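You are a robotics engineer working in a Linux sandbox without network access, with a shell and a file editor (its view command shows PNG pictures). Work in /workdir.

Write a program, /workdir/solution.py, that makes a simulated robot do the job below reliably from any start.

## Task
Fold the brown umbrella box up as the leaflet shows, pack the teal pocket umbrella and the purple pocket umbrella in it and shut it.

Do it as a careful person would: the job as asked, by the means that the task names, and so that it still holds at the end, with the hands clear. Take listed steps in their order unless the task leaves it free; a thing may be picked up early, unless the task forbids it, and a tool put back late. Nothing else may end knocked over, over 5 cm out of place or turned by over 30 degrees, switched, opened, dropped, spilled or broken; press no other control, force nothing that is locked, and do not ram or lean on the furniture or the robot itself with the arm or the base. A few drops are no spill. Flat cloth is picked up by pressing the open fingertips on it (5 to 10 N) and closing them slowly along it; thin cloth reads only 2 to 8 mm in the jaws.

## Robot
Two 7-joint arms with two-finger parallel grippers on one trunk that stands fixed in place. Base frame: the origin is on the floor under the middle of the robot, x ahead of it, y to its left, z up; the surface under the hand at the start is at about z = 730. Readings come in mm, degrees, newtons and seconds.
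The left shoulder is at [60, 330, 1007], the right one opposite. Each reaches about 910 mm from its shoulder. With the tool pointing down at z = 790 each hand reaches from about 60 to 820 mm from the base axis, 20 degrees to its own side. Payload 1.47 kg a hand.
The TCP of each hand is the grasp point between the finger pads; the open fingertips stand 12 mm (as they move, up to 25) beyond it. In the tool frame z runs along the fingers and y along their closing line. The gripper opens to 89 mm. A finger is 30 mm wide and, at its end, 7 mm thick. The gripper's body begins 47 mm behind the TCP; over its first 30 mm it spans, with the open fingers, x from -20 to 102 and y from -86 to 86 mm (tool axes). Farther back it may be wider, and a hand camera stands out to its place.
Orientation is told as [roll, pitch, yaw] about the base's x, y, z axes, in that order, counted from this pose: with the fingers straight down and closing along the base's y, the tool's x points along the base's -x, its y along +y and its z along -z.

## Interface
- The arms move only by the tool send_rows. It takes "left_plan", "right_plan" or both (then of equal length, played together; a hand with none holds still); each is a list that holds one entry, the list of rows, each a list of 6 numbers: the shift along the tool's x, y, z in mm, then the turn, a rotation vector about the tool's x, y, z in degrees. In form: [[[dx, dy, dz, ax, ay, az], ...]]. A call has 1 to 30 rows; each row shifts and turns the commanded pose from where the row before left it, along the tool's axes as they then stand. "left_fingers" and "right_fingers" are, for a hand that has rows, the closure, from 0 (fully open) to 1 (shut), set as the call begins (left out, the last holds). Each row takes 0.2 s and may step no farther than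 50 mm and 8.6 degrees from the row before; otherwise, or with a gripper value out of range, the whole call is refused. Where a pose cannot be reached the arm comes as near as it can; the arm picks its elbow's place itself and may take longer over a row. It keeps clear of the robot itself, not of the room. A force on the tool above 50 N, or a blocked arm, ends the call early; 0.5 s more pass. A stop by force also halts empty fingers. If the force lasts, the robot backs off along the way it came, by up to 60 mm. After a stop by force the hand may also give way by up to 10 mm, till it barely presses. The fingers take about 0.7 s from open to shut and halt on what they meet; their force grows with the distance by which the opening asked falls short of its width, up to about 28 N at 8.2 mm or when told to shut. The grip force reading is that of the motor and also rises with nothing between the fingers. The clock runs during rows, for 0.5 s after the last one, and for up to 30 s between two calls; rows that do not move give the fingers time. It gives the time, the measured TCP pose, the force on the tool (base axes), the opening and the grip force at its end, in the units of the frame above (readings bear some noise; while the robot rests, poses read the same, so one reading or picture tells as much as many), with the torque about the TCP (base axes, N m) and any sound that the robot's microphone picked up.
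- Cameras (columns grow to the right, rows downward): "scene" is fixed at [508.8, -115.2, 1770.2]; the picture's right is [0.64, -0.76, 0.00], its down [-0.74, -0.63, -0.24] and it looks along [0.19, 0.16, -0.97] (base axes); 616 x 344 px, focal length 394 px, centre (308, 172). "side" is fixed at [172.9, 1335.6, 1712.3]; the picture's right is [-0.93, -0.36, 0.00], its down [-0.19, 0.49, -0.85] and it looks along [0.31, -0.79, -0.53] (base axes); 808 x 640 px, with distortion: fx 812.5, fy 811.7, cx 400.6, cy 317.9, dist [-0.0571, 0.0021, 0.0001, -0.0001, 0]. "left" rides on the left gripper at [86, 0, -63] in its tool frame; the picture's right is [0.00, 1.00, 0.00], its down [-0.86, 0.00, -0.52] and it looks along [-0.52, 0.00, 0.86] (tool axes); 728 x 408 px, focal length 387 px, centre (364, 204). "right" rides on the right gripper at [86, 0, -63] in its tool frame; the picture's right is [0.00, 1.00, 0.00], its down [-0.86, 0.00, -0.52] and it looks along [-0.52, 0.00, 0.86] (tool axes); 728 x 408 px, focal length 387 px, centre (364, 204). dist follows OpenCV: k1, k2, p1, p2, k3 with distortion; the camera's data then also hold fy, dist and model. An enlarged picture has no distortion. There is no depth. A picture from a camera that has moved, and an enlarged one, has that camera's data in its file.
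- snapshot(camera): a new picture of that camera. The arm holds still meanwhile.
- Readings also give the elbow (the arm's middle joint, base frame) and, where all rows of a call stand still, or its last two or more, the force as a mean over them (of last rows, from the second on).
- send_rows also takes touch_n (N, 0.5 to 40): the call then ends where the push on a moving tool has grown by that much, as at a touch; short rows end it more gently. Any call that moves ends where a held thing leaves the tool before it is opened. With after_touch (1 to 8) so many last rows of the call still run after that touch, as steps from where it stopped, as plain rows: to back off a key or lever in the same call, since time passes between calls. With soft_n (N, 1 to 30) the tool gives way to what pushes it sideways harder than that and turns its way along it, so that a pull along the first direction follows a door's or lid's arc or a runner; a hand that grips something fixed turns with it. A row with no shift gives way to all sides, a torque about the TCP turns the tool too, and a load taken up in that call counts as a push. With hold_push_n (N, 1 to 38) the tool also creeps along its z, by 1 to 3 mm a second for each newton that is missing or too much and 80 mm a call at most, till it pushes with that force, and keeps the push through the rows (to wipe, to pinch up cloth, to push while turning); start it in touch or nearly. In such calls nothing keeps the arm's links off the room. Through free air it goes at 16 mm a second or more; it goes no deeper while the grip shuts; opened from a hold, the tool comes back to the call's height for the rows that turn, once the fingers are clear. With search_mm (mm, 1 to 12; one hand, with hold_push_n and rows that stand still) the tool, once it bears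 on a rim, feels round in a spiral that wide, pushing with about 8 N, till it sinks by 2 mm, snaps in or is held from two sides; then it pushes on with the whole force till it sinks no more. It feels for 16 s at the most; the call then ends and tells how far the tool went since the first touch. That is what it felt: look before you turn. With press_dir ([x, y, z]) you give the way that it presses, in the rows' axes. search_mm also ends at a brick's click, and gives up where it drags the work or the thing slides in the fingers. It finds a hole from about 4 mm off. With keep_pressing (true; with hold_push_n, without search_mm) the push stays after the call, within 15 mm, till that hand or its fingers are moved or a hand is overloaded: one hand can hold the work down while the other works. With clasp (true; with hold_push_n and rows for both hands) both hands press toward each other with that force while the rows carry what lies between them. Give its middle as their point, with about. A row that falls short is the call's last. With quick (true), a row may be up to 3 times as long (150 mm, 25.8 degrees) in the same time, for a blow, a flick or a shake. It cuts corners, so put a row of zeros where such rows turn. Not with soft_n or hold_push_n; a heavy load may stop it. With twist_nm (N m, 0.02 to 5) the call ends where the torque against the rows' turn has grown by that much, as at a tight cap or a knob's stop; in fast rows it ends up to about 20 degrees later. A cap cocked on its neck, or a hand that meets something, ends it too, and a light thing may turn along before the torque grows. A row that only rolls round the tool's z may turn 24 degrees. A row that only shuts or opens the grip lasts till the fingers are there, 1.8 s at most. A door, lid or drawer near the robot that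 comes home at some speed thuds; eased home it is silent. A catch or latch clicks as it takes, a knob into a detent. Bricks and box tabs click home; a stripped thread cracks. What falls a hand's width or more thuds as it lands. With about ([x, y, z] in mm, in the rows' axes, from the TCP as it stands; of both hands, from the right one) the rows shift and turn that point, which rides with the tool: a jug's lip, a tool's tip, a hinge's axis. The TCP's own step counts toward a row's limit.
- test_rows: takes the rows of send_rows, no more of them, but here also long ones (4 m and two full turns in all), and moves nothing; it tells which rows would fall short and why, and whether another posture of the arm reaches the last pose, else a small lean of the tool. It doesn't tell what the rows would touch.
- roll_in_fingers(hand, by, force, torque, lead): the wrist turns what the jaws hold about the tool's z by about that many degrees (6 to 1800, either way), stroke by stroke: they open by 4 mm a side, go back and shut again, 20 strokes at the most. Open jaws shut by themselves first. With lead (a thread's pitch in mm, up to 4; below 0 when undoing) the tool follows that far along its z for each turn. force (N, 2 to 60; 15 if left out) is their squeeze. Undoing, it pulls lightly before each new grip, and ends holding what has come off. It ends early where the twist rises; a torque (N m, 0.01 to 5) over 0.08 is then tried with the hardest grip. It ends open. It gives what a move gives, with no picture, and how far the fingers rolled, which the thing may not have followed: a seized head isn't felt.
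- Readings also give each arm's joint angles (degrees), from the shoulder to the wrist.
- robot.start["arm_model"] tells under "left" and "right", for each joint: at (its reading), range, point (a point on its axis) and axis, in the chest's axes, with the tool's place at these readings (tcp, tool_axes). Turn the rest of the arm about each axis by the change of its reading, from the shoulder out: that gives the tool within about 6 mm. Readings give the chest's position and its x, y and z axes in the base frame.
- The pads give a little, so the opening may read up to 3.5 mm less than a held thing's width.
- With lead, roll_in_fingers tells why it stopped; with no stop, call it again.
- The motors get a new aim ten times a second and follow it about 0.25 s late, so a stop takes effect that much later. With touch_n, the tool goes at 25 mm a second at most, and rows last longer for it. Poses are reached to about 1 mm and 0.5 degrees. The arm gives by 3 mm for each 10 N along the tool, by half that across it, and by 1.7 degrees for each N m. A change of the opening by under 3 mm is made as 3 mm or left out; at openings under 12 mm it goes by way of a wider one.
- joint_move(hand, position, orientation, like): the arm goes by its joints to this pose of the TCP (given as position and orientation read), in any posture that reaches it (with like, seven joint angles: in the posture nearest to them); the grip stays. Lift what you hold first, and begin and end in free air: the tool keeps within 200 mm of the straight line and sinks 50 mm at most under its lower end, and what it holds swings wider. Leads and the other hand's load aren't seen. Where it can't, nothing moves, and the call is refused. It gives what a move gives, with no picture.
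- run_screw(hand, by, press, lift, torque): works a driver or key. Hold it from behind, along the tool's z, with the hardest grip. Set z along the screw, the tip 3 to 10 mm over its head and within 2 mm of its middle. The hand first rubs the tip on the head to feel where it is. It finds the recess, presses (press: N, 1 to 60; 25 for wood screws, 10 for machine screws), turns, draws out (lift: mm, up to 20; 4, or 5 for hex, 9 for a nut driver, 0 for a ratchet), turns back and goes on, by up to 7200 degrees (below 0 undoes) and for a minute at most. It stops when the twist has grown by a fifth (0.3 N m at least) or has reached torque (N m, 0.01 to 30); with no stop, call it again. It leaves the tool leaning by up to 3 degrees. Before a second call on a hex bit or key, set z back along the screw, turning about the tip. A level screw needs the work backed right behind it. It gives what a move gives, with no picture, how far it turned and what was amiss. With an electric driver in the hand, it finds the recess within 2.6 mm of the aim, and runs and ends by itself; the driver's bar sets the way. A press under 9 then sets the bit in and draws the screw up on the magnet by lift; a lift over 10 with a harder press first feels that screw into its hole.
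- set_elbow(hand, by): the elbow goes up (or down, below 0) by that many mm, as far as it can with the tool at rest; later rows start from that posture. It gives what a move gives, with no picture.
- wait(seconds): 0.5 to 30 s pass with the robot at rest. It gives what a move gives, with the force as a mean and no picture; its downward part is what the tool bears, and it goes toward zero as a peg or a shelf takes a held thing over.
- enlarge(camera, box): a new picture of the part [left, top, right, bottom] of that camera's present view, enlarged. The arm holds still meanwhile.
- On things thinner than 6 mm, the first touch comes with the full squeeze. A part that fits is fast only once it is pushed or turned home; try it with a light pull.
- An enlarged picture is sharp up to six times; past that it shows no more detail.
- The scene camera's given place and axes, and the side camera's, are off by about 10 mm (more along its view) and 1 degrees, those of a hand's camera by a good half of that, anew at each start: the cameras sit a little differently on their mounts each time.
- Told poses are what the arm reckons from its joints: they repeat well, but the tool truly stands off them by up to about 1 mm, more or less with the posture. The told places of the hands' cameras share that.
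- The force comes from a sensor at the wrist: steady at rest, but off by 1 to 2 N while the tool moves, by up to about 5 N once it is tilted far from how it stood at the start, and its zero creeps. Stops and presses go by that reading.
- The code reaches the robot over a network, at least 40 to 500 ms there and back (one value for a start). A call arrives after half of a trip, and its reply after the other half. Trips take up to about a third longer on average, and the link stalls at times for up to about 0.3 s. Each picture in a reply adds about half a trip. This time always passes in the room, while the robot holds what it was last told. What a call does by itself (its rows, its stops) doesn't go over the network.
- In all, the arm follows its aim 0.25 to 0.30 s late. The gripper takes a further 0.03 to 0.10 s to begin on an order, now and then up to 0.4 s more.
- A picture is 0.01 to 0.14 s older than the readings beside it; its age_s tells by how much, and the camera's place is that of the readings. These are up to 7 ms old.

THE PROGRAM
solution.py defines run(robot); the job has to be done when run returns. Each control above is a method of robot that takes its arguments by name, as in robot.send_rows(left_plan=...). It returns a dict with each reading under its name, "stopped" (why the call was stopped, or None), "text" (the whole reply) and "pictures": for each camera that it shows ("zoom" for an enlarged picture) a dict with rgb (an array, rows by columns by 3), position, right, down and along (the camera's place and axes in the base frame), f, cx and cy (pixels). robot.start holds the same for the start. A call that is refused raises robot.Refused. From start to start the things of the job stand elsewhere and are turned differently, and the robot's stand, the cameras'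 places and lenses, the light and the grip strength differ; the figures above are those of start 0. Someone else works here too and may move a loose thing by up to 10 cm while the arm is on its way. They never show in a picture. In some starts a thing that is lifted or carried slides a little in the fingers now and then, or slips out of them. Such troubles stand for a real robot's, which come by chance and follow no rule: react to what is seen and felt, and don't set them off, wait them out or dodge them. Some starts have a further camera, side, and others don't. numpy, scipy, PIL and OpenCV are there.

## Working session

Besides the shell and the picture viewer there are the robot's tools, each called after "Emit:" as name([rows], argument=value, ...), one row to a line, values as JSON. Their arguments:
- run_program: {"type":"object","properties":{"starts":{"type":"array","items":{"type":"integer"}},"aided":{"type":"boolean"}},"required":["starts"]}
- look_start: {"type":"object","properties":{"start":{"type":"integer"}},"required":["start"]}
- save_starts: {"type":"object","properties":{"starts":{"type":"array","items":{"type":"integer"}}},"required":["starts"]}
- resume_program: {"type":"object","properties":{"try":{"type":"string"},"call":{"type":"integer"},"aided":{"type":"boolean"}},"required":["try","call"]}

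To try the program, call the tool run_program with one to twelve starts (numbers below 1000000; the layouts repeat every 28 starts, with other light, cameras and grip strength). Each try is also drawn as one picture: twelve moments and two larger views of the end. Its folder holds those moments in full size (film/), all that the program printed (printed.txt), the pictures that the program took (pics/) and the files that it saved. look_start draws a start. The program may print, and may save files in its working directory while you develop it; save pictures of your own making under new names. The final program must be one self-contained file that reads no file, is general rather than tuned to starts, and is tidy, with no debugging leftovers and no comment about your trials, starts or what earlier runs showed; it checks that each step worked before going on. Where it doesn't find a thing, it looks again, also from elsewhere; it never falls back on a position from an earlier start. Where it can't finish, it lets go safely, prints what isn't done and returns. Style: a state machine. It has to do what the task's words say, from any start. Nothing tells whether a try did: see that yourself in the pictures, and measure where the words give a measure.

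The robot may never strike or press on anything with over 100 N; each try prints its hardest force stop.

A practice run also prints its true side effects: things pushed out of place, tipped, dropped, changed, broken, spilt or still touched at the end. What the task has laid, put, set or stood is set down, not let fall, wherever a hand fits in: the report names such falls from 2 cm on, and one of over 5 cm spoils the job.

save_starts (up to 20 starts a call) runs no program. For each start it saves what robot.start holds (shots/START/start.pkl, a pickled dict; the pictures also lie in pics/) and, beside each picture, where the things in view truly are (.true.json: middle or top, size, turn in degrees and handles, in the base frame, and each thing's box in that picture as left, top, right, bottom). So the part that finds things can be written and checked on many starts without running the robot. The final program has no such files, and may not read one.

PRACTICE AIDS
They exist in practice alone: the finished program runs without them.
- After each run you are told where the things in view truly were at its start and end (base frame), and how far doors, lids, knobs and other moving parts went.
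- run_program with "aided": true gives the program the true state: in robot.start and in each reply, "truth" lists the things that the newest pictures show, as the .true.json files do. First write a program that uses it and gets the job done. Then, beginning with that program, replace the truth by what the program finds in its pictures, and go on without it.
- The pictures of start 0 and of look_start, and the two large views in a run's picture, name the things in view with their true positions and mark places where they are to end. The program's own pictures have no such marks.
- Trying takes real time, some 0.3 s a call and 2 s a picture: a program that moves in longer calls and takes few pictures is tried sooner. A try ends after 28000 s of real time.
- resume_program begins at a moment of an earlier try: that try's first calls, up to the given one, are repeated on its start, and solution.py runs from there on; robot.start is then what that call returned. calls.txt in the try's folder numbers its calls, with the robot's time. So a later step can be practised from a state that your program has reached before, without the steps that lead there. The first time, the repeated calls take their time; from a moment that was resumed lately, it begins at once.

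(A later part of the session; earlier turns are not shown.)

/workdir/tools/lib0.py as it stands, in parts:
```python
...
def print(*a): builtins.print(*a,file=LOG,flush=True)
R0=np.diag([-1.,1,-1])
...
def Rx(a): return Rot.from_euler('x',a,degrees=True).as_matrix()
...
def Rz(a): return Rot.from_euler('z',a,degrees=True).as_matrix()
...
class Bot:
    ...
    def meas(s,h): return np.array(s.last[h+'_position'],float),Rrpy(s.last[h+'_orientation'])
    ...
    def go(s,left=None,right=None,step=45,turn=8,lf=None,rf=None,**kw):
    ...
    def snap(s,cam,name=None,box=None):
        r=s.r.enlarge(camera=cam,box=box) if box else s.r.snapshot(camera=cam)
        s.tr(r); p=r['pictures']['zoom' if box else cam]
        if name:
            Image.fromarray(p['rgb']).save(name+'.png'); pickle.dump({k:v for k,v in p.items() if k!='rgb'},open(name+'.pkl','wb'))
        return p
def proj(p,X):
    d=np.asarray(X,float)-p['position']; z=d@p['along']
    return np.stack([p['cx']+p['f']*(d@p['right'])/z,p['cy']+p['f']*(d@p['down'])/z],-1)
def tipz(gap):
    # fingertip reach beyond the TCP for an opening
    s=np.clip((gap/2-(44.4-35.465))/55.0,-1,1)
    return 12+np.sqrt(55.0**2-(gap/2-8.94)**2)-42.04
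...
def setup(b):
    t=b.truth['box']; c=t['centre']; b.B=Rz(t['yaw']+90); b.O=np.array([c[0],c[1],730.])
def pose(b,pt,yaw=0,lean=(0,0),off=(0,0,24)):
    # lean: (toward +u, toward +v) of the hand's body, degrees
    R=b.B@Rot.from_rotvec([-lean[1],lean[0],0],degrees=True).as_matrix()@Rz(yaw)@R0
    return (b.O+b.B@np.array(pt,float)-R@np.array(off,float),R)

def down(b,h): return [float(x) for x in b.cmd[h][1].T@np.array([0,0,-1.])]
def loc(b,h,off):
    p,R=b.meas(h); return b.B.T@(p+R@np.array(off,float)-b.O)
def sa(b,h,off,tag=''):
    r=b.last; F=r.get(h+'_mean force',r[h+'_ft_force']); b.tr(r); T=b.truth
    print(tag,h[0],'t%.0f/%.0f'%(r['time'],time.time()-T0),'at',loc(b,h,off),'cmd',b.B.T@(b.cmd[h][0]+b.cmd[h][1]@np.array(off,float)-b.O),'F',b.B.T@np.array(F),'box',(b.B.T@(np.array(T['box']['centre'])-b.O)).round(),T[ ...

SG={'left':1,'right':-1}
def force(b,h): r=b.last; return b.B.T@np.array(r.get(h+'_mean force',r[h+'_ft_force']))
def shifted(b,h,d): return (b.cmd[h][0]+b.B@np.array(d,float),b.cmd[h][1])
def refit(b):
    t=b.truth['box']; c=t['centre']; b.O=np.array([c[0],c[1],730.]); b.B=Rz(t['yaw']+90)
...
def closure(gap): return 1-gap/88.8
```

```bash
cd /workdir; cat runs/$(ls runs|tail -1)/log.txt
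```

```text
top130 l t37/8 at [ 0.4 81.4 26.9] cmd [ 0.  79.8 26.1] F [-0.7  3.5  1.1] box [0. 0. 1.] -90.0 0 ls=132
waited l t41/15 at [ 0.4 81.1 26.9] cmd [ 0.  79.8 26.1] F [-0.4  3.3  0.9] box [0. 0. 1.] -90.0 0 ls=132
free l t44/20 at [  0.2 135.   34. ] cmd [  0. 135.  34.] F [-0.1 -0.3  0.1] box [0. 0. 1.] -90.0 0 ls=76
top130 l t47/29 at [ 0.3 80.1 26.8] cmd [ 0.  79.8 26.1] F [-0.5  3.2  1. ] box [0. 0. 1.] -90.0 0 ls=133
waited l t53/40 at [ 0.4 80.  26.8] cmd [ 0.  79.8 26.1] F [-0.4  3.2  1. ] box [0. 0. 1.] -90.0 0 ls=133
free l t55/45 at [  0.  135.5  34.5] cmd [  0. 135.  34.] F [0.2 0.1 0.1] box [0. 0. 1.] -90.0 0 ls=79
top130 l t59/54 at [ 0.4 80.5 27.3] cmd [ 0.  79.8 26.1] F [-0.4  3.   0.9] box [0. 0. 1.] -90.0 0 ls=132
waited l t70/74 at [ 0.4 80.4 27.3] cmd [ 0.  79.8 26.1] F [-0.1  3.   1. ] box [0. 0. 1.] -90.0 0 ls=132
free l t72/80 at [  0.2 135.   35.2] cmd [  0. 135.  34.] F [-0.1  0.   0. ] box [0. 0. 1.] -90.0 0 ls=79
top130 l t76/87 at [ 0.6 80.8 27.7] cmd [ 0.  79.8 26.1] F [-0.1  3.   1.1] box [0. 0. 1.] -90.0 0 ls=132
waited l t97/128 at [ 0.7 80.8 27.7] cmd [ 0.  79.8 26.1] F [0.2 3.  1.1] box [0. 0. 1.] -90.0 0 ls=132
free l t99/135 at [ -0.2 135.1  34.8] cmd [  0. 135.  34.] F [-0.1  0.   0. ] box [0. 0. 1.] -90.0 0 ls=79
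top130 l t103/144 at [ 0.3 80.9 28. ] cmd [ 0.  79.8 26.1] F [-1.1  2.9  1. ] box [1. 0. 1.] -90.0 0 ls=131
waited l t144/214 at [ 0.4 80.9 28.1] cmd [ 0.  79.8 26.1] F [0.1 2.4 1.1] box [1. 0. 1.] -90.0 0 ls=131
free l t147/220 at [  0.1 135.7  35.6] cmd [  0. 135.  34.] F [ 0.   0.1 -0.4] box [1. 0. 1.] -90.0 0 ls=79
top130 l t150/227 at [ 0.2 80.6 27.9] cmd [ 0.  79.8 26.1] F [-0.8  2.6  1.2] box [1. 0. 1.] -90.0 0 ls=132
waited l t232/373 at [ 0.3 80.9 28. ] cmd [ 0.  79.8 26.1] F [0.3 1.9 1.7] box [1. 1. 1.] -90.0 0 ls=131
free l t235/379 at [  0.2 136.   35.5] cmd [  0. 135.  34.] F [-0.1  0.  -0.2] box [1. 1. 1.] -90.0 0 ls=79
later l t266/429 at [  0.1 135.7  35.4] cmd [  0. 135.  34.] F [-0.  -0.  -0.2] box [1. 1. 1.] -90.0 0 ls=79
later l t296/480 at [  0.1 135.7  35.4] cmd [  0. 135.  34.] F [-0.   0.  -0.3] box [1. 1. 1.] -90.0 0 ls=79
```

```bash
cd /workdir
cat > tools/steps.py <<'E'
def wait(b,t): b.last=b.r.wait(seconds=t)
def hold(b,h,u,v,yaw,lean,gap=60,P=28,to=None):
    tz=tipz(gap); o=(0,0,tz)
    H=lambda z:pose(b,(u,v,z),yaw,lean,o)
    b.go(**{h:[H(75),H(14)],h[0]+'f':closure(gap)})
    b.go(**{h:H(-3)},touch_n=2,step=4)
    W=[b.cmd[h]]*4
    if to is not None:
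        p,R=b.cmd[h]; a0=np.degrees(np.arctan2(b.B[1,0],b.B[0,0])); n=12
        for k in range(1,n+1):
            Q=Rz((to[2]-a0)*k/n); c=b.O+(np.array([to[0],to[1],730.])-b.O)*k/n
            W.append((c+Q@(p-b.O),Q@R))
        W+=[W[-1]]*2
    b.go(**{h:W},hold_push_n=P/2,press_dir=down(b,h),keep_pressing=True); sa(b,h,o,'hold')
    F=force(b,h); g=P/max(F[2],5)*0.6 if to is None else 0.9
    p,R=b.cmd[h]; d=b.B@np.array([F[0]*g,F[1]*g,0])
    b.go(**{h:[(p+d*min(1,k/3),R) for k in range(1,7)]},hold_push_n=P,press_dir=down(b,h),keep_pressing=True); sa(b,h,o,'hold')
    refit(b)
def unhold(b,h,up=85):
    b.cmd[h]=b.meas(h); b.go(**{h:[shifted(b,h,(0,0,up))]*2}); b.cmd[h]=b.meas(h)
def flapup(b,h,hinge,out,L,top,yaw,gap=50,dwell=5,pre=7,rtop=33):
    # hinge: (u,v) middle of the crease; out: unit vector from the crease to the free edge; L: width
    hinge=np.array(hinge,float); out=np.array(out,float); tz=tipz(gap); M=(-15,0,tz)
    def P(r,z,rho=0,psi=0):
        R=b.B@Rz(yaw)@R0@Rz(psi)@Rx(rho)
        return (b.O+b.B@np.array([*(hinge+out*r),z])-R@np.array(M,float),R)
    def Q(phi,r=rtop,pre=2):
        a=np.radians(phi); return P(r*np.cos(a)+(1.3-pre)*np.sin(a),1.3+r*np.sin(a)-(1.3-pre)*np.cos(a))
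    k=(gap/2+3)/28
    b.go(**{h:[P(L+11,60),P(L+6,5,0,3)],h[0]+'f':closure(gap)})
    b.go(**{h:P(L+6,-5,0,3)},touch_n=2,step=3); z0=loc(b,h,M)[2]; sa(b,h,M,'table')
    b.go(**{h:[P(L-pre,z0-.6,0,3)]*2},step=6); sa(b,h,M,'edge')
    b.go(**{h:[P(L-pre,z0+5.5*k,-8,3)]*2+[P(L-pre-1,z0+5.5*k,-8,-3)]*2},step=3,turn=3); sa(b,h,M,'AB')
    W=[]
    for phi in (20,30,45,60,75,90):
        a=np.radians(phi); W+=[P(L*np.cos(a)+1.3*np.sin(a)-(pre if phi<50 else 4),min(L*np.sin(a)-7,rtop-2),0,-3 if phi<25 else 0)]
    b.go(**{h:W},step=5,turn=4); sa(b,h,M,'up')
    b.go(**{h:[Q(p) for p in range(100,top,10)]+[Q(top)]*2},step=8); wait(b,dwell); sa(b,h,M,'top')
    b.go(**{h:[Q(p,pre=0) for p in range(top-10,89,-15)]+[P(22,rtop+2),P(22,75)]},step=20); sa(b,h,M,'free')
def ear(b,h,e,top,yaw,z=22,dwell=4,r=38):
    s=SG[h]; piv=np.array([63.2*e,(101.5+3)*s]); R=pose(b,(0,0,0),yaw)[1]
    cs=np.array([[x,y,0] for x,y in ((15,6.1),(8,13.2))]); cs=np.vstack([cs*[i,j,1] for i in(1,-1) for j in (1,-1)])@(b.B.T@R).T
    def P(phi,off=0,z=z):
        a=np.radians(phi); t=np.array([e*np.cos(a),-s*np.sin(a)]); n=np.array([e*np.sin(a),s*np.cos(a)])
        w=np.exp(-(cs[:,:2]@n)/2); sup=w@cs[:,:2]/w.sum()
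        c=piv+t*(r-sup@t*0.6)+n*(1.3+off-(cs[:,:2]@n).min())
        return pose(b,(*c,z),yaw)
    b.go(**{h:[P(0,off=10,z=75),P(0,off=10)],h[0]+'f':1.0})
    b.go(**{h:[P(p) for p in (0,15,30,45,60)]},step=10); sa(b,h,(0,0,24),'ear')
    b.go(**{h:[P(p) for p in list(range(75,top,15))+[top,top]]},step=10); wait(b,dwell); sa(b,h,(0,0,24),'ear')
    b.go(**{h:[P(p,off=2) for p in range(top-15,89,-20)]+[P(85,off=3),P(85,off=3,z=75)]},step=20); sa(b,h,(0,0,24),'free')
def front(b,h,v,yaw,gap=36):
    tz=tipz(gap); o=(0,0,tz); ro=gap/2+13.2
    P=lambda u,z:pose(b,(u,v,z),yaw,off=o)
    b.go(**{h:[P(-156-ro-12,75),P(-156-ro-6,8)],h[0]+'f':closure(gap)})
    b.go(**{h:P(-156-ro-6,-16)},touch_n=3,step=5); sa(b,h,o,'down')
    def A(phi,pre): a=np.radians(phi); return P(-66.6-89.4*np.cos(a)-1.3*np.sin(a)+pre-ro,89.4*np.sin(a)-16-phi/15)
    b.go(**{h:[A(0,4.5)]*2},step=5); sa(b,h,o,'edge')
    for ph in ((5,10,15,20,30),(45,60,75),(90,90)):
        b.go(**{h:[A(p,4.5 if p<80 else 6) for p in ph]},step=8); sa(b,h,o,'raise')
    b.snap('scene','s1')
    fi=gap/2+3
    for W in (((-58-ro,72),(-48-ro,69)),((-38-ro,62),(-33-fi,55)),((-53,47),(-53,47)),((-53,38),(-53,30)),((-53,20),(-53,12))):
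        b.go(**{h:[P(*w) for w in W]},step=6); sa(b,h,o,'roll')
    b.snap('scene','s2'); b.snap(h,'h2')
    for g in (24,14,0):
        tz=tipz(max(g,9)); o=(0,0,tz)
        r=b.go(**{h:[P(-68+max(g,9.6)/2,12)]*4,h[0]+'f':closure(g)},step=4); sa(b,h,o,'pinch'); print(r[h+'_finger_gap'],r[h+'_finger_force'],r['text'][-300:] if 'click' in r['text'] else '')
    b.go(**{h:[b.cmd[h]]*3,h[0]+'f':closure(25)})
    b.go(**{h:shifted(b,h,(0,0,90))}); sa(b,h,o,'free')
    b.snap('scene','s3'); b.snap(h,'h3')
E
cat > exp.py <<'E'
def run(robot):
    b=Bot(robot); setup(b); var=b.O[0]>500
    b.go(right=[pose(b,(0,-330,250),y) for y in (-90,-180,-270)],left=[pose(b,(0,330,250),y) for y in (90,180,270)],rf=1.0,lf=1.0)
    b.snap('scene')
    hold(b,'right',0,-40,-270,(0,-20),to=(b.O[0]-58,b.O[1],0))
    flapup(b,'left',(0,101.5),(0,1),43,138,270)
    hold(b,'left',0,45,270,(0,20)); unhold(b,'right')
    flapup(b,'right',(0,-101.5),(0,-1),43,138,-270)
    ear(b,'right',-1,135 if var else 150,-270); ear(b,'right',1,160,-270)
    hold(b,'right',0,-45,-270,(0,-20)); unhold(b,'left')
    ear(b,'left',1,160,270); ear(b,'left',-1,135 if var else 150,270)
    b.snap('left','h0')
    b.go(left=pose(b,(-150,60,90),270)); unhold(b,'right')
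    hold(b,'right',22,-28,-270,(0,-25),gap=44)
    front(b,'left',22,270)
E
cat tools/lib0.py tools/steps.py exp.py > solution.py
```

```text
(no output)
```

Emit:
run_program(starts=[6,7], aided=true)

```text
start 6: the program ran to its end; ended at 175 s after 84 calls; force stops 4, the hardest at 58 N; side effects: umbrella box is still touched; picture: runs/016_start6/film.png
truly, at the start (base frame, mm): brown umbrella box middle [475.0, 56.0, 731.0], turned -90.0 degrees; teal pocket umbrella middle [526.0, 321.0, 744.0], turned -71.0 degrees; brown umbrella box inside top [476.0, 56.0, 733.0], turned -90.0 degrees; purple pocket umbrella middle [518.0, -217.0, 744.0], turned -91.0 degrees; brown umbrella box right side middle [474.0, -67.0, 731.0], turned to 0.0 degrees (shut 90.0, open 0.0); brown umbrella box right front ear middle [384.0, -66.0, 731.0], turned to -0.0 degrees (shut 90.0, open 0.0); brown umbrella box left front ear middle [385.0, 180.0, 731.0], turned to -0.0 degrees (shut 90.0, open 0.0); brown umbrella box right back ear middle [561.0, -67.0, 731.0], turned to 0.0 degrees (shut 90.0, open 0.0); brown umbrella box left side middle [475.0, 180.0, 731.0], turned to 0.0 degrees (shut 90.0, open 0.0); brown umbrella box front wall middle [386.0, 57.0, 731.0], turned to -0.0 degrees (shut 90.0, open 0.0); brown umbrella box left back ear middle [563.0, 179.0, 731.0], turned to 0.0 degrees (shut 90.0, open 0.0); brown umbrella box wall top middle [361.0, 57.0, 731.0], turned to -0.0 degrees (shut 90.0, open 0.0); brown umbrella box inner wall middle [337.0, 57.0, 731.0], turned to 0.0 degrees (shut 90.0, open 0.0); brown umbrella box right lid wing middle [648.0, -58.0, 731.0], turned to 0.0 degrees (shut 90.0, open 0.0); brown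 umbrella box back wall middle [563.0, 56.0, 731.0], turned to -0.0 degrees (shut 90.0, open 0.0); brown umbrella box left lid wing middle [649.0, 168.0, 731.0], turned to 0.0 degrees (shut 90.0, open 0.0)
truly, at the end (base frame, mm): brown umbrella box middle [496.0, 51.0, 732.0], turned -96.0 degrees; teal pocket umbrella middle [526.0, 321.0, 744.0], turned -71.0 degrees; brown umbrella box inside top [498.0, 51.0, 733.0], turned -96.0 degrees; purple pocket umbrella middle [518.0, -217.0, 744.0], turned -91.0 degrees; brown umbrella box right front ear middle [423.0, -25.0, 761.0], turned to 85.9 degrees (shut 90.0, open 0.0); brown umbrella box right side middle [485.0, -57.0, 752.0], turned to 70.9 degrees (shut 90.0, open 0.0); brown umbrella box front wall middle [418.0, 59.0, 749.0], turned to 55.4 degrees (shut 90.0, open 0.0); brown umbrella box wall top middle [404.0, 60.0, 770.0], turned to 1.3 degrees (shut 90.0, open 0.0); brown umbrella box right back ear middle [550.0, -41.0, 760.0], turned to 90.4 degrees (shut 90.0, open 0.0); brown umbrella box inner wall middle [391.0, 61.0, 791.0], turned to 3.3 degrees (shut 90.0, open 0.0); brown umbrella box back wall middle [584.0, 42.0, 732.0], turned to -0.0 degrees (shut 90.0, open 0.0); brown umbrella box left front ear middle [440.0, 142.0, 762.0], turned to 85.1 degrees (shut 90.0, open 0.0); brown umbrella box left back ear middle [568.0, 131.0, 761.0], turned to 89.2 degrees (shut 90.0, open 0.0); brown umbrella box left side middle [507.0, 160.0, 752.0], turned to 67.5 degrees (shut 90.0, open 0.0); brown umbrella box lid middle [667.0, 33.0, 732.0], turned to 0.0 degrees (shut 90.0, open 0.0); brown umbrella box right lid wing middle [658.0, -79.0, 732.0], turned to 0.0 degrees (shut 90.0, open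 0.0)
truly, parts that move: brown umbrella box right side turns from 90 (shut) to 0 (open) degrees: 0 at the start, 0 to 138 on the way, 70.9 at the end; brown umbrella box right front ear turns from 90 (shut) to 0 (open) degrees: -0 at the start, -7.6 to 149.1 on the way, 85.9 at the end; brown umbrella box left front ear turns from 90 (shut) to 0 (open) degrees: -0 at the start, -4 to 147.4 on the way, 85.1 at the end; brown umbrella box right back ear turns from 90 (shut) to 0 (open) degrees: 0 at the start, -7.6 to 157 on the way, 90.4 at the end; brown umbrella box left side turns from 90 (shut) to 0 (open) degrees: 0 at the start, 0 to 136.3 on the way, 67.5 at the end; brown umbrella box front wall turns from 90 (shut) to 0 (open) degrees: -0 at the start, -0 to 98 on the way, 55.4 at the end; brown umbrella box left back ear turns from 90 (shut) to 0 (open) degrees: 0 at the start, -4 to 154.8 on the way, 89.2 at the end; brown umbrella box wall top turns from 90 (shut) to 0 (open) degrees: -0 at the start, -0.1 to 12.6 on the way, 1.3 at the end

start 7: the program ran to its end; ended at 182 s after 85 calls; force stops 2, the hardest at 57 N; side effects: umbrella box is still touched; picture: runs/016_start7/film.png
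truly, at the start (base frame, mm): brown umbrella box middle [524.0, 27.0, 731.0], turned -90.0 degrees; teal pocket umbrella middle [567.0, 292.0, 744.0], turned -108.0 degrees; brown umbrella box inside top [525.0, 27.0, 733.0], turned -90.0 degrees; purple pocket umbrella middle [567.0, -252.0, 744.0], turned -113.0 degrees; brown umbrella box right front ear middle [433.0, -95.0, 731.0], turned to -0.0 degrees (shut 90.0, open 0.0); brown umbrella box left front ear middle [434.0, 151.0, 731.0], turned to -0.0 degrees (shut 90.0, open 0.0); brown umbrella box right side middle [523.0, -96.0, 731.0], turned to 0.0 degrees (shut 90.0, open 0.0); brown umbrella box left side middle [524.0, 151.0, 731.0], turned to 0.0 degrees (shut 90.0, open 0.0); brown umbrella box wall top middle [411.0, 28.0, 731.0], turned to -0.0 degrees (shut 90.0, open 0.0); brown umbrella box inner wall middle [386.0, 28.0, 731.0], turned to 0.0 degrees (shut 90.0, open 0.0); brown umbrella box front wall middle [435.0, 28.0, 731.0], turned to -0.0 degrees (shut 90.0, open 0.0); brown umbrella box right back ear middle [611.0, -96.0, 731.0], turned to 0.0 degrees (shut 90.0, open 0.0); brown umbrella box left back ear middle [612.0, 150.0, 731.0], turned to 0.0 degrees (shut 90.0, open 0.0); brown umbrella box back wall middle [612.0, 27.0, 731.0], turned to -0.0 degrees (shut 90.0, open 0.0); brown umbrella box right lid wing middle [697.0, -86.0, 731.0], turned to 0.0 degrees (shut 90.0, open 0.0); brown umbrella box left lid wing middle [698.0, 140.0, 731.0], turned to 0.0 degrees (shut 90.0, open 0.0)
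truly, at the end (base frame, mm): brown umbrella box middle [507.0, 29.0, 731.0], turned -92.0 degrees; teal pocket umbrella middle [567.0, 292.0, 744.0], turned -108.0 degrees; brown umbrella box inside top [509.0, 29.0, 733.0], turned -92.0 degrees; purple pocket umbrella middle [567.0, -252.0, 744.0], turned -113.0 degrees; brown umbrella box right back ear middle [566.0, -58.0, 759.0], turned to 91.7 degrees (shut 90.0, open 0.0); brown umbrella box inner wall middle [407.0, 32.0, 792.0], turned to 24.6 degrees (shut 90.0, open 0.0); brown umbrella box right side middle [503.0, -79.0, 752.0], turned to 72.4 degrees (shut 90.0, open 0.0); brown umbrella box back wall middle [595.0, 25.0, 732.0], turned to 0.0 degrees (shut 90.0, open 0.0); brown umbrella box wall top middle [412.0, 32.0, 769.0], turned to 1.4 degrees (shut 90.0, open 0.0); brown umbrella box right front ear middle [435.0, -51.0, 760.0], turned to 77.8 degrees (shut 90.0, open 0.0); brown umbrella box front wall middle [427.0, 32.0, 749.0], turned to 53.2 degrees (shut 90.0, open 0.0); brown umbrella box left front ear middle [441.0, 114.0, 760.0], turned to 77.4 degrees (shut 90.0, open 0.0); brown umbrella box left back ear middle [572.0, 111.0, 759.0], turned to 91.7 degrees (shut 90.0, open 0.0); brown umbrella box left side middle [511.0, 136.0, 752.0], turned to 73.4 degrees (shut 90.0, open 0.0); brown umbrella box lid middle [678.0, 22.0, 732.0], turned to -0.0 degrees (shut 90.0, open 0.0); brown umbrella box right lid wing middle [676.0, -91.0, 732.0], turned to 0.0 degrees (shut 90.0, open 0.0)
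truly, parts that move: brown umbrella box right front ear turns from 90 (shut) to 0 (open) degrees: -0 at the start, -4 to 135.3 on the way, 77.8 at the end; brown umbrella box left front ear turns from 90 (shut) to 0 (open) degrees: -0 at the start, -4.9 to 134.8 on the way, 77.4 at the end; brown umbrella box right side turns from 90 (shut) to 0 (open) degrees: 0 at the start, 0 to 136.3 on the way, 72.4 at the end; brown umbrella box left side turns from 90 (shut) to 0 (open) degrees: 0 at the start, 0 to 136.7 on the way, 73.4 at the end; brown umbrella box wall top turns from 90 (shut) to 0 (open) degrees: -0 at the start, -0 to 14.2 on the way, 1.4 at the end; brown umbrella box inner wall turns from 90 (shut) to 0 (open) degrees: 0 at the start, 0 to 53.3 on the way, 24.6 at the end; brown umbrella box front wall turns from 90 (shut) to 0 (open) degrees: -0 at the start, -0 to 93.6 on the way, 53.2 at the end; brown umbrella box right back ear turns from 90 (shut) to 0 (open) degrees: 0 at the start, -4 to 158.3 on the way, 91.7 at the end
```

```bash
cd /workdir; cat runs/$(ls runs|tail -2|head -1)/log.txt
```

```text
hold r t17/26 at [-50.8 -39.3   7.5] cmd [-58. -40.   9.] F [ 4.6 -0.8 13. ] box [-27.   1.   1.] -92.0 0 
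hold r t19/31 at [-48.6 -38.8   5.9] cmd [-53.9 -40.7   9. ] F [-2.8 -2.8 28.2] box [-27.   1.   1.] -92.0 0 
table l t23/39 at [ -0.2 149.4   0.4] cmd [ -0.  150.5   0.3] F [-0.3 -0.3  0. ] box [0. 0. 1.] -92.0 0 
edge l t24/43 at [  0.9 144.9   0.3] cmd [  0.  137.5  -0.2] F [ 0.1 13.8  3.1] box [0. 0. 1.] -92.0 0 
AB l t26/48 at [ -0.2 143.6   4.3] cmd [ -0.  136.5   5.9] F [ 1.6 14.2 -0.9] box [ 0. -1.  1.] -92.0 0 ls=10
up l t30/56 at [  0.5 100.   32.1] cmd [ 0.  98.8 31. ] F [-0.4  4.3  2.1] box [ 1. -1.  1.] -92.0 0 ls=93
top l t37/72 at [ 0.1 78.8 23.9] cmd [-0.  76.5 22.9] F [-0.8  5.6  2.8] box [ 1. -1.  1.] -92.0 0 lbe=-4 lfe=-4 ls=136
free l t39/78 at [ -0.2 123.2  75.1] cmd [  0.  123.5  75. ] F [-0.1  0.1 -0.4] box [ 1. -1.  1.] -92.0 0 lbe=-1 lfe=-1 ls=79
hold l t44/88 at [ 0.1 43.3  7.3] cmd [ 0.  45.   8.4] F [-4.6  0.5 12.9] box [ 1. -1.  1.] -92.0 0 lbe=-1 lfe=-1 ls=79
hold l t46/94 at [-1.1 43.1  6.8] cmd [-6.  45.7  8.4] F [-4.1  1.4 28.7] box [ 1. -1.  1.] -92.0 0 lbe=-1 lfe=-1 ls=79
NOTE ['stopped in row 2 (right hand): the held thing left the tool; the commanded pose is now the measured one']
table r t51/105 at [  -0.6 -150.1    0.8] cmd [   0.  -150.5    0.8] F [ 0.  -0.1  0.1] box [0. 0. 1.] -92.0 0 lbe=-1 lfe=-1 ls=79
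edge r t53/109 at [   0.5 -146.3    0.4] cmd [  -0.  -137.5    0.2] F [ -0.9 -15.3   7.5] box [0. 0. 1.] -92.0 0 lbe=-1 lfe=-1 ls=79
AB r t55/114 at [   0.5 -143.8    4.6] cmd [   0.  -136.5    6.3] F [  0.3 -10.2   1.3] box [0. 0. 1.] -92.0 0 lbe=-1 lfe=-1 ls=79 rs=11
up r t58/122 at [   0.4 -101.4   31.1] cmd [ -0.  -98.8  31. ] F [ 0.3 -4.1  0.9] box [0. 0. 1.] -92.0 0 lbe=-1 lfe=-1 ls=79 rs=93
top r t66/138 at [  0.3 -79.7  22.7] cmd [  0.  -76.5  22.9] F [-0.5 -6.4  3.6] box [0. 0. 1.] -92.0 0 lbe=-1 lfe=-1 ls=79 rbe=-8 rfe=-8 rs=138
free r t68/143 at [  -0.7 -123.9   74.4] cmd [  -0.  -123.5   75. ] F [-0.3  0.2 -0.1] box [0. 0. 1.] -92.0 0 lbe=-1 lfe=-1 ls=79 rbe=-1 rfe=-1 rs=80
ear r t72/152 at [-96.7 -80.8  21.6] cmd [-96.  -81.1  22. ] F [-0.4 -0.6 -0.1] box [0. 0. 1.] -92.0 0 lbe=-1 lfe=-1 ls=79 rbe=-1 rfe=58 rs=90
ear r t80/169 at [-38.7 -70.6  22.4] cmd [-38.7 -70.3  22. ] F [-0.3  0.6  0.2] box [1. 0. 1.] -92.0 0 lbe=-1 lfe=-1 ls=79 rbe=-1 rfe=149 rs=76
free r t82/173 at [-84.9 -69.2  75.1] cmd [-84.5 -69.3  75. ] F [-0.1  0.4  0. ] box [1. 0. 1.] -92.0 0 lbe=-1 lfe=-1 ls=79 rbe=-1 rfe=86 rs=76
ear r t86/182 at [ 96.  -81.7  22. ] cmd [ 96.  -81.1  22. ] F [ 0.5 -0.8 -0.1] box [1. 0. 1.] -92.0 0 lbe=-1 lfe=-1 ls=79 rbe=55 rfe=86 rs=91
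ear r t94/198 at [ 33.8 -75.   22.2] cmd [ 33.7 -75.1  22. ] F [0.1 1.  0.2] box [1. 0. 1.] -92.0 0 lbe=-1 lfe=-1 ls=79 rbe=157 rfe=86 rs=74
free r t96/202 at [ 83.8 -69.7  75.3] cmd [ 84.5 -69.3  75. ] F [-0.1  0.5  0.3] box [1. 0. 1.] -92.0 0 lbe=-1 lfe=-1 ls=79 rbe=91 rfe=86 rs=74
hold r t100/211 at [  0.5 -44.6   7.8] cmd [ -0.  -45.    9.1] F [-3.2 -3.2 12.4] box [1. 0. 1.] -92.0 0 lbe=-1 lfe=-1 ls=79 rbe=91 rfe=86 rs=74
hold r t102/215 at [ -0.5 -44.3   7.2] cmd [ -4.4 -49.3   9.1] F [-3.8 -0.6 27.1] box [1. 0. 1.] -92.0 0 lbe=-1 lfe=-1 ls=79 rbe=91 rfe=86 rs=74
NOTE ['stopped in row 2 (left hand): the held thing left the tool; the commanded pose is now the measured one']
ear l t108/229 at [97.3 79.8 22.1] cmd [96.  81.1 22. ] F [ 0.5  1.  -0.5] box [0. 0. 1.] -92.0 0 lbe=58 lfe=-1 ls=90 rbe=91 rfe=86 rs=74
ear l t116/245 at [34.3 73.9 21.8] cmd [33.7 75.1 22. ] F [0.4 0.  0.3] box [0. 0. 1.] -92.0 0 lbe=155 lfe=-1 ls=74 rbe=91 rfe=86 rs=74
free l t118/250 at [84.7 68.7 74.7] cmd [84.5 69.3 75. ] F [-0.2  0.1  0.1] box [0. 0. 1.] -92.0 0 lbe=90 lfe=-1 ls=74 rbe=91 rfe=86 rs=74
ear l t123/260 at [-95.5  80.3  21.6] cmd [-96.   81.1  22. ] F [-0.6  0.7  0.3] box [0. 0. 1.] -92.0 0 lbe=90 lfe=58 ls=91 rbe=91 rfe=86 rs=74
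ear l t130/275 at [-37.4  69.3  21.7] cmd [-38.7  70.3  22. ] F [-0.1 -0.5 -0.2] box [0. 0. 1.] -92.0 0 lbe=90 lfe=147 ls=76 rbe=91 rfe=86 rs=74
free l t132/280 at [-83.8  68.4  75.2] cmd [-84.5  69.3  75. ] F [ 0.1  0.1 -0.3] box [0. 0. 1.] -92.0 0 lbe=90 lfe=85 ls=76 rbe=91 rfe=86 rs=74
NOTE ['stopped in row 3 (right hand): the held thing left the tool; the commanded pose is now the measured one']
hold r t140/294 at [ 22.8 -27.4   9.4] cmd [ 22.  -28.    9.9] F [-2.7 -2.8 12. ] box [1. 1. 1.] -92.0 0 lbe=90 lfe=85 ls=76 rbe=91 rfe=86 rs=74
hold r t142/298 at [ 22.4 -27.2   9.1] cmd [ 18.2 -31.9   9.9] F [-2.8  0.4 26.7] box [1. 1. 1.] -92.0 0 lbe=90 lfe=85 ls=76 rbe=92 rfe=86 rs=73
down l t145/305 at [-193.    21.9  -17.1] cmd [-193.2   22.   -16. ] F [-0.1 -0.1  0.3] box [0. 0. 1.] -92.0 0 lbe=90 lfe=85 ls=76 rbe=91 rfe=86 rs=73
edge l t146/308 at [-184.9   21.7  -17.3] cmd [-182.7   22.   -16. ] F [-5.3 -0.8  0.7] box [0. 0. 1.] -92.0 0 lbe=90 lfe=85 ls=76 rbe=91 rfe=86 rs=73
raise l t148/312 at [-174.2   21.9   24.5] cmd [-171.4   22.    26.7] F [-4.5  0.8 -0.6] box [0. 0. 1.] -92.0 0 fw=19 iw=8 lbe=90 lfe=85 ls=76 rbe=91 rfe=86 rs=73 wt=10
raise l t150/317 at [-118.8   21.9   65.8] cmd [-117.7   22.    65.4] F [-3.5  1.3  3.7] box [0. 0. 1.] -92.0 0 fw=61 iw=9 lbe=90 lfe=85 ls=76 rbe=91 rfe=86 rs=73 wt=10
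raise l t152/320 at [-92.9  21.3  67.7] cmd [-93.1  22.   67.4] F [-1.7 -0.2  2.1] box [1. 0. 1.] -92.0 0 fw=84 iw=7 lbe=90 lfe=88 ls=76 rbe=91 rfe=87 rs=73 wt=8
roll l t154/325 at [-80.   21.2  68.8] cmd [-79.2  22.   69. ] F [-2.3 -0.4  0.5] box [1. 0. 1.] -92.0 0 fw=95 iw=6 lbe=90 lfe=109 ls=76 rbe=91 rfe=106 rs=73 wt=8
roll l t156/329 at [-56.5  20.3  55.8] cmd [-54.  22.  55.] F [-7.8 -0.2  5. ] box [ 3. -1.  1.] -93.0 0 fw=94 iw=10 lbe=90 lfe=105 ls=75 rbe=91 rfe=103 rs=73 wt=10
roll l t158/332 at [-53.7  20.1  49.1] cmd [-53.  22.  47.] F [-5.3  0.   6.1] box [ 3. -1.  1.] -93.0 0 fw=94 iw=10 lbe=90 lfe=104 ls=75 rbe=91 rfe=102 rs=73 wt=10
roll l t159/335 at [-51.3  19.4  44.1] cmd [-53.  22.  30.] F [-13.9   7.9  30.9] box [ 3. -1.  1.] -93.0 0 fw=91 iw=14 lbe=90 lfe=93 ls=75 rbe=91 rfe=93 rs=73 wt=13
NOTE ['stops so far: 1, the hardest at 58 N', 'stopped in row 3 (left hand): the force on the tool passed its limit at 58 N (the readings are from after the stop); the commanded pose is now the measured one']
roll l t160/338 at [-49.7  19.1  45.8] cmd [-49.7  19.1  45.8] F [-2.9  1.8  5.6] box [ 4. -1.  1.] -93.0 0 fw=93 iw=12 lbe=90 lfe=100 ls=75 rbe=91 rfe=99 rs=73 wt=11
NOTE ['stops so far: 2, the hardest at 58 N', 'stopped in row 7 (left hand): the force on the tool passed its limit at 56 N (the readings are from after the stop); the commanded pose is now the measured one']
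pinch l t163/347 at [-45.1  17.6  49.5] cmd [-45.1  17.6  49.5] F [-2.7  1.   7.4] box [ 9. -2.  1.] -93.0 0 fw=98 iw=1 lbe=89 lfe=119 ls=70 rbe=91 rfe=123 rs=72 wt=2
30.0 4.2 
NOTE ['stops so far: 3, the hardest at 58 N', 'stopped in row 9 (left hand): the force on the tool passed its limit at 55 N (the readings are from after the stop); the commanded pose is now the measured one']
pinch l t165/352 at [-43.3  17.5  49.9] cmd [-43.3  17.5  49.9] F [-2.3  0.8  4.5] box [18. -2.  1.] -93.0 0 fw=93 iw=2 lbe=89 lfe=96 ls=68 rbe=90 rfe=98 rs=71 wt=1
30.0 13.5 
NOTE ['stops so far: 4, the hardest at 58 N', 'stopped in row 10 (left hand): the force on the tool passed its limit at 58 N (the readings are from after the stop); the commanded pose is now the measured one']
pinch l t168/358 at [-41.2  17.1  49. ] cmd [-41.2  17.1  49. ] F [-0.7  0.3 -0.5] box [39. -5.  2.] -95.0 0 fw=75 iw=3 lbe=89 lfe=86 ls=68 rbe=90 rfe=86 rs=71 wt=2
30.0 12.7 
NOTE ['stops so far: 4, the hardest at 58 N']
NOTE ['stops so far: 4, the hardest at 58 N']
free l t175/371 at [-42.2  17.3 139. ] cmd [-41.2  17.1 139. ] F [ 0.2 -0.2 -0.3] box [45. -4.  2.] -96.0 0 fw=55 iw=3 lbe=89 lfe=85 ls=68 rbe=90 rfe=86 rs=71 wt=1
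```

```bash
cd /workdir; tail -24 runs/016_start7/log.txt | cut -c1-170 | grep -v NOTE; python3 - <<'E'
from PIL import Image
d='runs/016_start6/'
ims=[Image.open(d+n+'.png') for n in('h0','h2','s1','s2')]
W=Image.new('RGB',(1456,816))
for i,m in enumerate(ims): W.paste(m,((i%2)*728,(i//2)*408))
W.save('view/a.png')
E
```

```text
down l t148/309 at [-192.5   22.5  -17. ] cmd [-193.2   22.   -16. ] F [ 0.1  0.3 -0.1] box [0. 0. 1.] -91.0 0 lbe=92 lfe=77 ls=77 rbe=92 rfe=78 rs=73
edge l t149/312 at [-185.1   21.9  -17. ] cmd [-182.7   22.   -16. ] F [-5.1 -0.1  0.7] box [0. 0. 1.] -91.0 0 lbe=92 lfe=77 ls=77 rbe=92 rfe=78 rs=73
raise l t151/316 at [-174.1   22.4   25.3] cmd [-171.4   22.    26.7] F [-4.4  0.  -0.7] box [0. 0. 1.] -91.0 0 fw=19 iw=8 lbe=92 lfe=77 ls=77 rbe=92 rfe=78 rs=73 wt=9
raise l t154/321 at [-118.5   21.7   66.1] cmd [-117.7   22.    65.4] F [-3.1  1.   3.4] box [0. 0. 1.] -91.0 0 fw=61 iw=9 lbe=92 lfe=80 ls=76 rbe=92 rfe=79 rs=73 wt=10
raise l t155/325 at [-93.1  21.5  69. ] cmd [-93.1  22.   67.4] F [-2.5  1.   4.7] box [1. 0. 1.] -91.0 0 fw=76 iw=9 lbe=92 lfe=85 ls=75 rbe=92 rfe=85 rs=73 wt=10
roll l t157/330 at [-80.5  21.8  68.6] cmd [-79.2  22.   69. ] F [-2.8 -1.2  1.1] box [1. 0. 1.] -91.0 0 fw=92 iw=7 lbe=92 lfe=95 ls=75 rbe=92 rfe=94 rs=73 wt=8
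roll l t160/334 at [-55.9  21.2  55.8] cmd [-54.  22.  55.] F [-6.1  0.8  4.4] box [3. 0. 1.] -92.0 0 fw=93 iw=10 lbe=92 lfe=99 ls=75 rbe=92 rfe=98 rs=73 wt=10
roll l t161/336 at [-53.6  20.9  49. ] cmd [-53.  22.  47.] F [-4.6  0.   5.2] box [3. 0. 1.] -92.0 0 fw=92 iw=10 lbe=92 lfe=99 ls=75 rbe=92 rfe=98 rs=73 wt=10
roll l t163/341 at [-51.1  20.9  44.2] cmd [-53.  22.  30.] F [-12.5   7.6  29.2] box [3. 0. 1.] -92.0 0 fw=91 iw=13 lbe=92 lfe=93 ls=75 rbe=92 rfe=94 rs=73 wt=12
roll l t164/344 at [-49.1  20.5  46.1] cmd [-49.1  20.5  46.1] F [-2.8  0.6  6.1] box [ 5. -1.  1.] -92.0 0 fw=94 iw=8 lbe=92 lfe=103 ls=75 rbe=92 rfe=102 rs=73 wt=9
pinch l t167/354 at [-46.9  20.2  44. ] cmd [-46.9  20.2  44. ] F [-3.2  0.4  5. ] box [ 5. -1.  1.] -92.0 0 fw=93 iw=14 lbe=92 lfe=100 ls=74 rbe=92 rfe=99 rs=72 wt=8
44.5 4.7 
pinch l t170/361 at [-55.4  19.8  32. ] cmd [-61.  22.  12.] F [-12.2   9.9  40.5] box [ 5. -1.  1.] -92.0 0 fw=74 iw=47 lbe=92 lfe=84 ls=74 rbe=92 rfe=84 rs=72 wt=14
54.7 8.2 
pinch l t172/364 at [-57.8  19.8  29.4] cmd [-63.2  22.   12. ] F [-11.1   8.3  36.7] box [ 5. -1.  1.] -92.0 0 fw=70 iw=53 lbe=92 lfe=82 ls=74 rbe=92 rfe=82 rs=72 wt=14
55.7 8.8 
free l t181/382 at [-63.3  21.9 101.1] cmd [-63.2  22.  102. ] F [-0.1  0.2 -0.2] box [ 6. -1.  1.] -92.0 0 fw=53 iw=25 lbe=92 lfe=77 ls=73 rbe=92 rfe=78 rs=72 wt=1
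```

View /workdir/view/a.png

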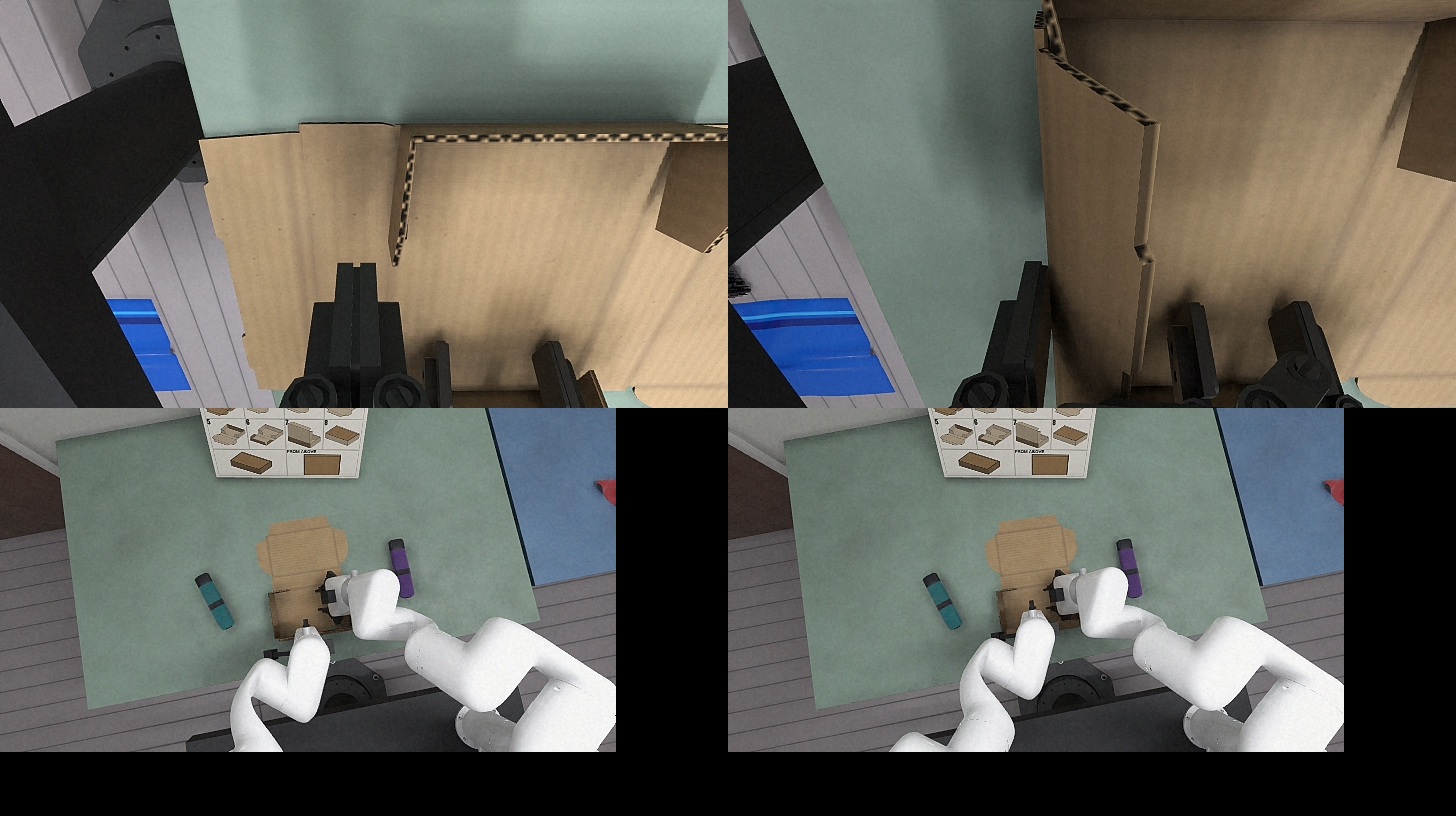

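```bash
cd /workdir; sed -n 60,80p runs/016_start6/calls.txt; ls shots/*/pics/000_side.png | tr '\n' ' '; python3 - <<'E'
import pickle
D=pickle.load(open('runs/016_start6/data.pkl','rb'))
for c,r in D[-16:]: print(r['time'],r['left_finger_gap'],r['left_finger_force'],r['left_torque'],r['left_joint angles'])
E
```

```text
60 137.1 s send_rows
61 138.3 s send_rows
62 139.8 s send_rows
63 141.6 s send_rows
64 143.1 s send_rows
65 144.7 s send_rows
66 146.2 s send_rows
67 148.0 s send_rows
68 150.5 s send_rows
69 152.1 s send_rows
70 152.2 s snapshot
71 153.9 s send_rows
72 155.8 s send_rows
73 157.5 s send_rows
74 159.0 s send_rows
75 160.1 s send_rows
76 160.2 s snapshot
77 160.5 s snapshot
78 162.9 s send_rows
79 165.2 s send_rows
80 167.7 s send_rows
shots/0/pics/000_side.png shots/1/pics/000_side.png shots/10/pics/000_side.png shots/11/pics/000_side.png shots/12/pics/000_side.png shots/13/pics/000_side.png shots/14/pics/000_side.png shots/15/pics/000_side.png shots/16/pics/000_side.png shots/17/pics/000_side.png shots/18/pics/000_side.png shots/19/pics/000_side.png shots/2/pics/000_side.png shots/20/pics/000_side.png shots/21/pics/000_side.png shots/22/pics/000_side.png shots/23/pics/000_side.png shots/24/pics/000_side.png shots/25/pics/000_side.png shots/26/pics/000_side.png shots/27/pics/000_side.png shots/3/pics/000_side.png shots/4/pics/000_side.png shots/5/pics/000_side.png shots/6/pics/000_side.png shots/7/pics/000_side.png shots/8/pics/000_side.png shots/9/pics/000_side.png 135.8 0.0 21.0 [0.01, 0.01, 0.01] [29.7, -17.2, 11.4, 157.0, 5.6, 40.0, 124.1]
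137.1 0.0 21.8 [0.0, 0.01, 0.01] [29.7, -17.3, 11.4, 157.0, 5.6, 40.0, 124.1]
139.8 0.0 21.5 [0.02, 0.01, 0.01] [29.7, -17.2, 11.4, 157.0, 5.6, 40.0, 124.1]
141.6 0.0 21.5 [0.0, 0.02, 0.01] [29.7, -17.2, 11.4, 156.9, 5.6, 40.0, 124.1]
143.1 35.9 0.1 [-0.03, 0.0, 0.01] [30.9, -1.4, 20.2, 160.6, 1.9, 20.7, 137.1]
144.7 35.9 0.1 [0.01, -0.01, 0.01] [30.7, 4.9, 18.7, 160.5, -5.3, 14.8, 142.2]
146.2 35.5 0.1 [-0.03, 0.0, 0.0] [30.1, 5.8, 18.0, 159.2, -5.9, 15.3, 141.4]
148.0 35.5 0.0 [-0.07, 0.02, 0.03] [29.4, -3.2, 19.3, 157.8, 3.2, 25.5, 133.6]
150.5 37.1 0.0 [-0.04, -0.08, 0.04] [26.2, -4.1, 16.0, 149.0, 2.2, 34.8, 128.2]
152.1 36.7 0.0 [0.02, -0.05, 0.01] [24.8, -0.8, 14.9, 145.0, 0.6, 35.5, 127.0]
153.9 35.9 0.1 [-0.04, 0.06, -0.01] [24.2, 1.0, 14.3, 142.7, 0.1, 36.3, 126.1]
155.8 38.2 0.0 [0.03, -0.15, 0.05] [23.4, 6.0, 13.2, 139.3, -2.3, 34.5, 126.2]
157.5 40.2 0.2 [0.03, -0.16, 0.01] [23.4, 7.5, 12.9, 138.8, -2.8, 33.6, 126.3]
159.0 41.7 2.0 [-0.07, -0.41, 0.09] [23.7, 8.2, 12.6, 139.4, -3.9, 31.4, 127.2]
173.7 31.2 3.2 [0.02, -0.02, 0.01] [24.0, 7.8, 11.9, 139.2, -4.1, 30.4, 127.3]
174.8 31.2 3.3 [0.01, 0.03, 0.02] [23.6, -3.8, 12.6, 134.7, 0.5, 46.1, 123.9]
```

```bash
cd /workdir; cat >> tools/lib0.py <<'E'
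def zoom(b,name,pt=(0,0,20),half=70,cam='side'):
    if not hasattr(b,'cams'): b.cams={}
    if cam not in b.cams: b.cams[cam]=b.snap(cam)
    p=b.cams[cam]; c=proj(p,b.O+b.B@np.array(pt,float)); H,W=p['rgb'].shape[:2]; hh=half*H/W
    x=float(np.clip(c[0],half,W-half)); y=float(np.clip(c[1],hh,H-hh))
    b.snap(cam,name,[int(x-half),int(y-hh),int(x+half),int(y+hh)])
E
cat > tools/sheet.py <<'E'
import sys,glob
from PIL import Image,ImageDraw
cols=int(sys.argv[1]); w=int(sys.argv[2]); fs=sys.argv[3:]
ims=[Image.open(f).convert('RGB') for f in fs]; ims=[m.resize((w,int(m.height*w/m.width)),Image.LANCZOS) for m in ims]
rows=[ims[i:i+cols] for i in range(0,len(ims),cols)]
W=Image.new('RGB',(cols*w,sum(max(m.height for m in r) for r in rows))); y=0; k=0
for r in rows:
    for i,m in enumerate(r):
        W.paste(m,(i*w,y)); ImageDraw.Draw(W).text((i*w+3,y+2),fs[k].split('/')[-1][:-4],fill=(255,0,0)); k+=1
    y+=max(m.height for m in r)
W.save('view/a.png')
E
cat > exp.py <<'E'
def run(robot):
    b=Bot(robot); b.snap('scene'); b.snap('left'); setup(b); h='left'; v=22; gap=36; yaw=270
    tz=tipz(gap); o=(0,0,tz); ro=gap/2+13.2
    P=lambda u,z:pose(b,(u,v,z),yaw,off=o)
    def A(phi,pre): a=np.radians(phi); return P(-66.6-89.4*np.cos(a)-1.3*np.sin(a)+pre-ro,89.4*np.sin(a)-16-phi/15)
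    for i,w in enumerate([A(45,4.5),A(60,4.5),A(75,4.5),A(90,6),P(-48-ro,69),P(-38-ro,62),P(-62,59),P(-54,55)]):
        r=b.go(left=[w,w],step=8); sa(b,h,o,'k%d'%i); print(r['left_finger_gap'],r['left_torque'])
        if i in (2,4,5,6): b.snap('left','l%d'%i); zoom(b,'z%d'%i,(-70,20,60),50)
E
cat tools/lib0.py tools/steps.py exp.py > solution.py
```

```text
(no output)
```

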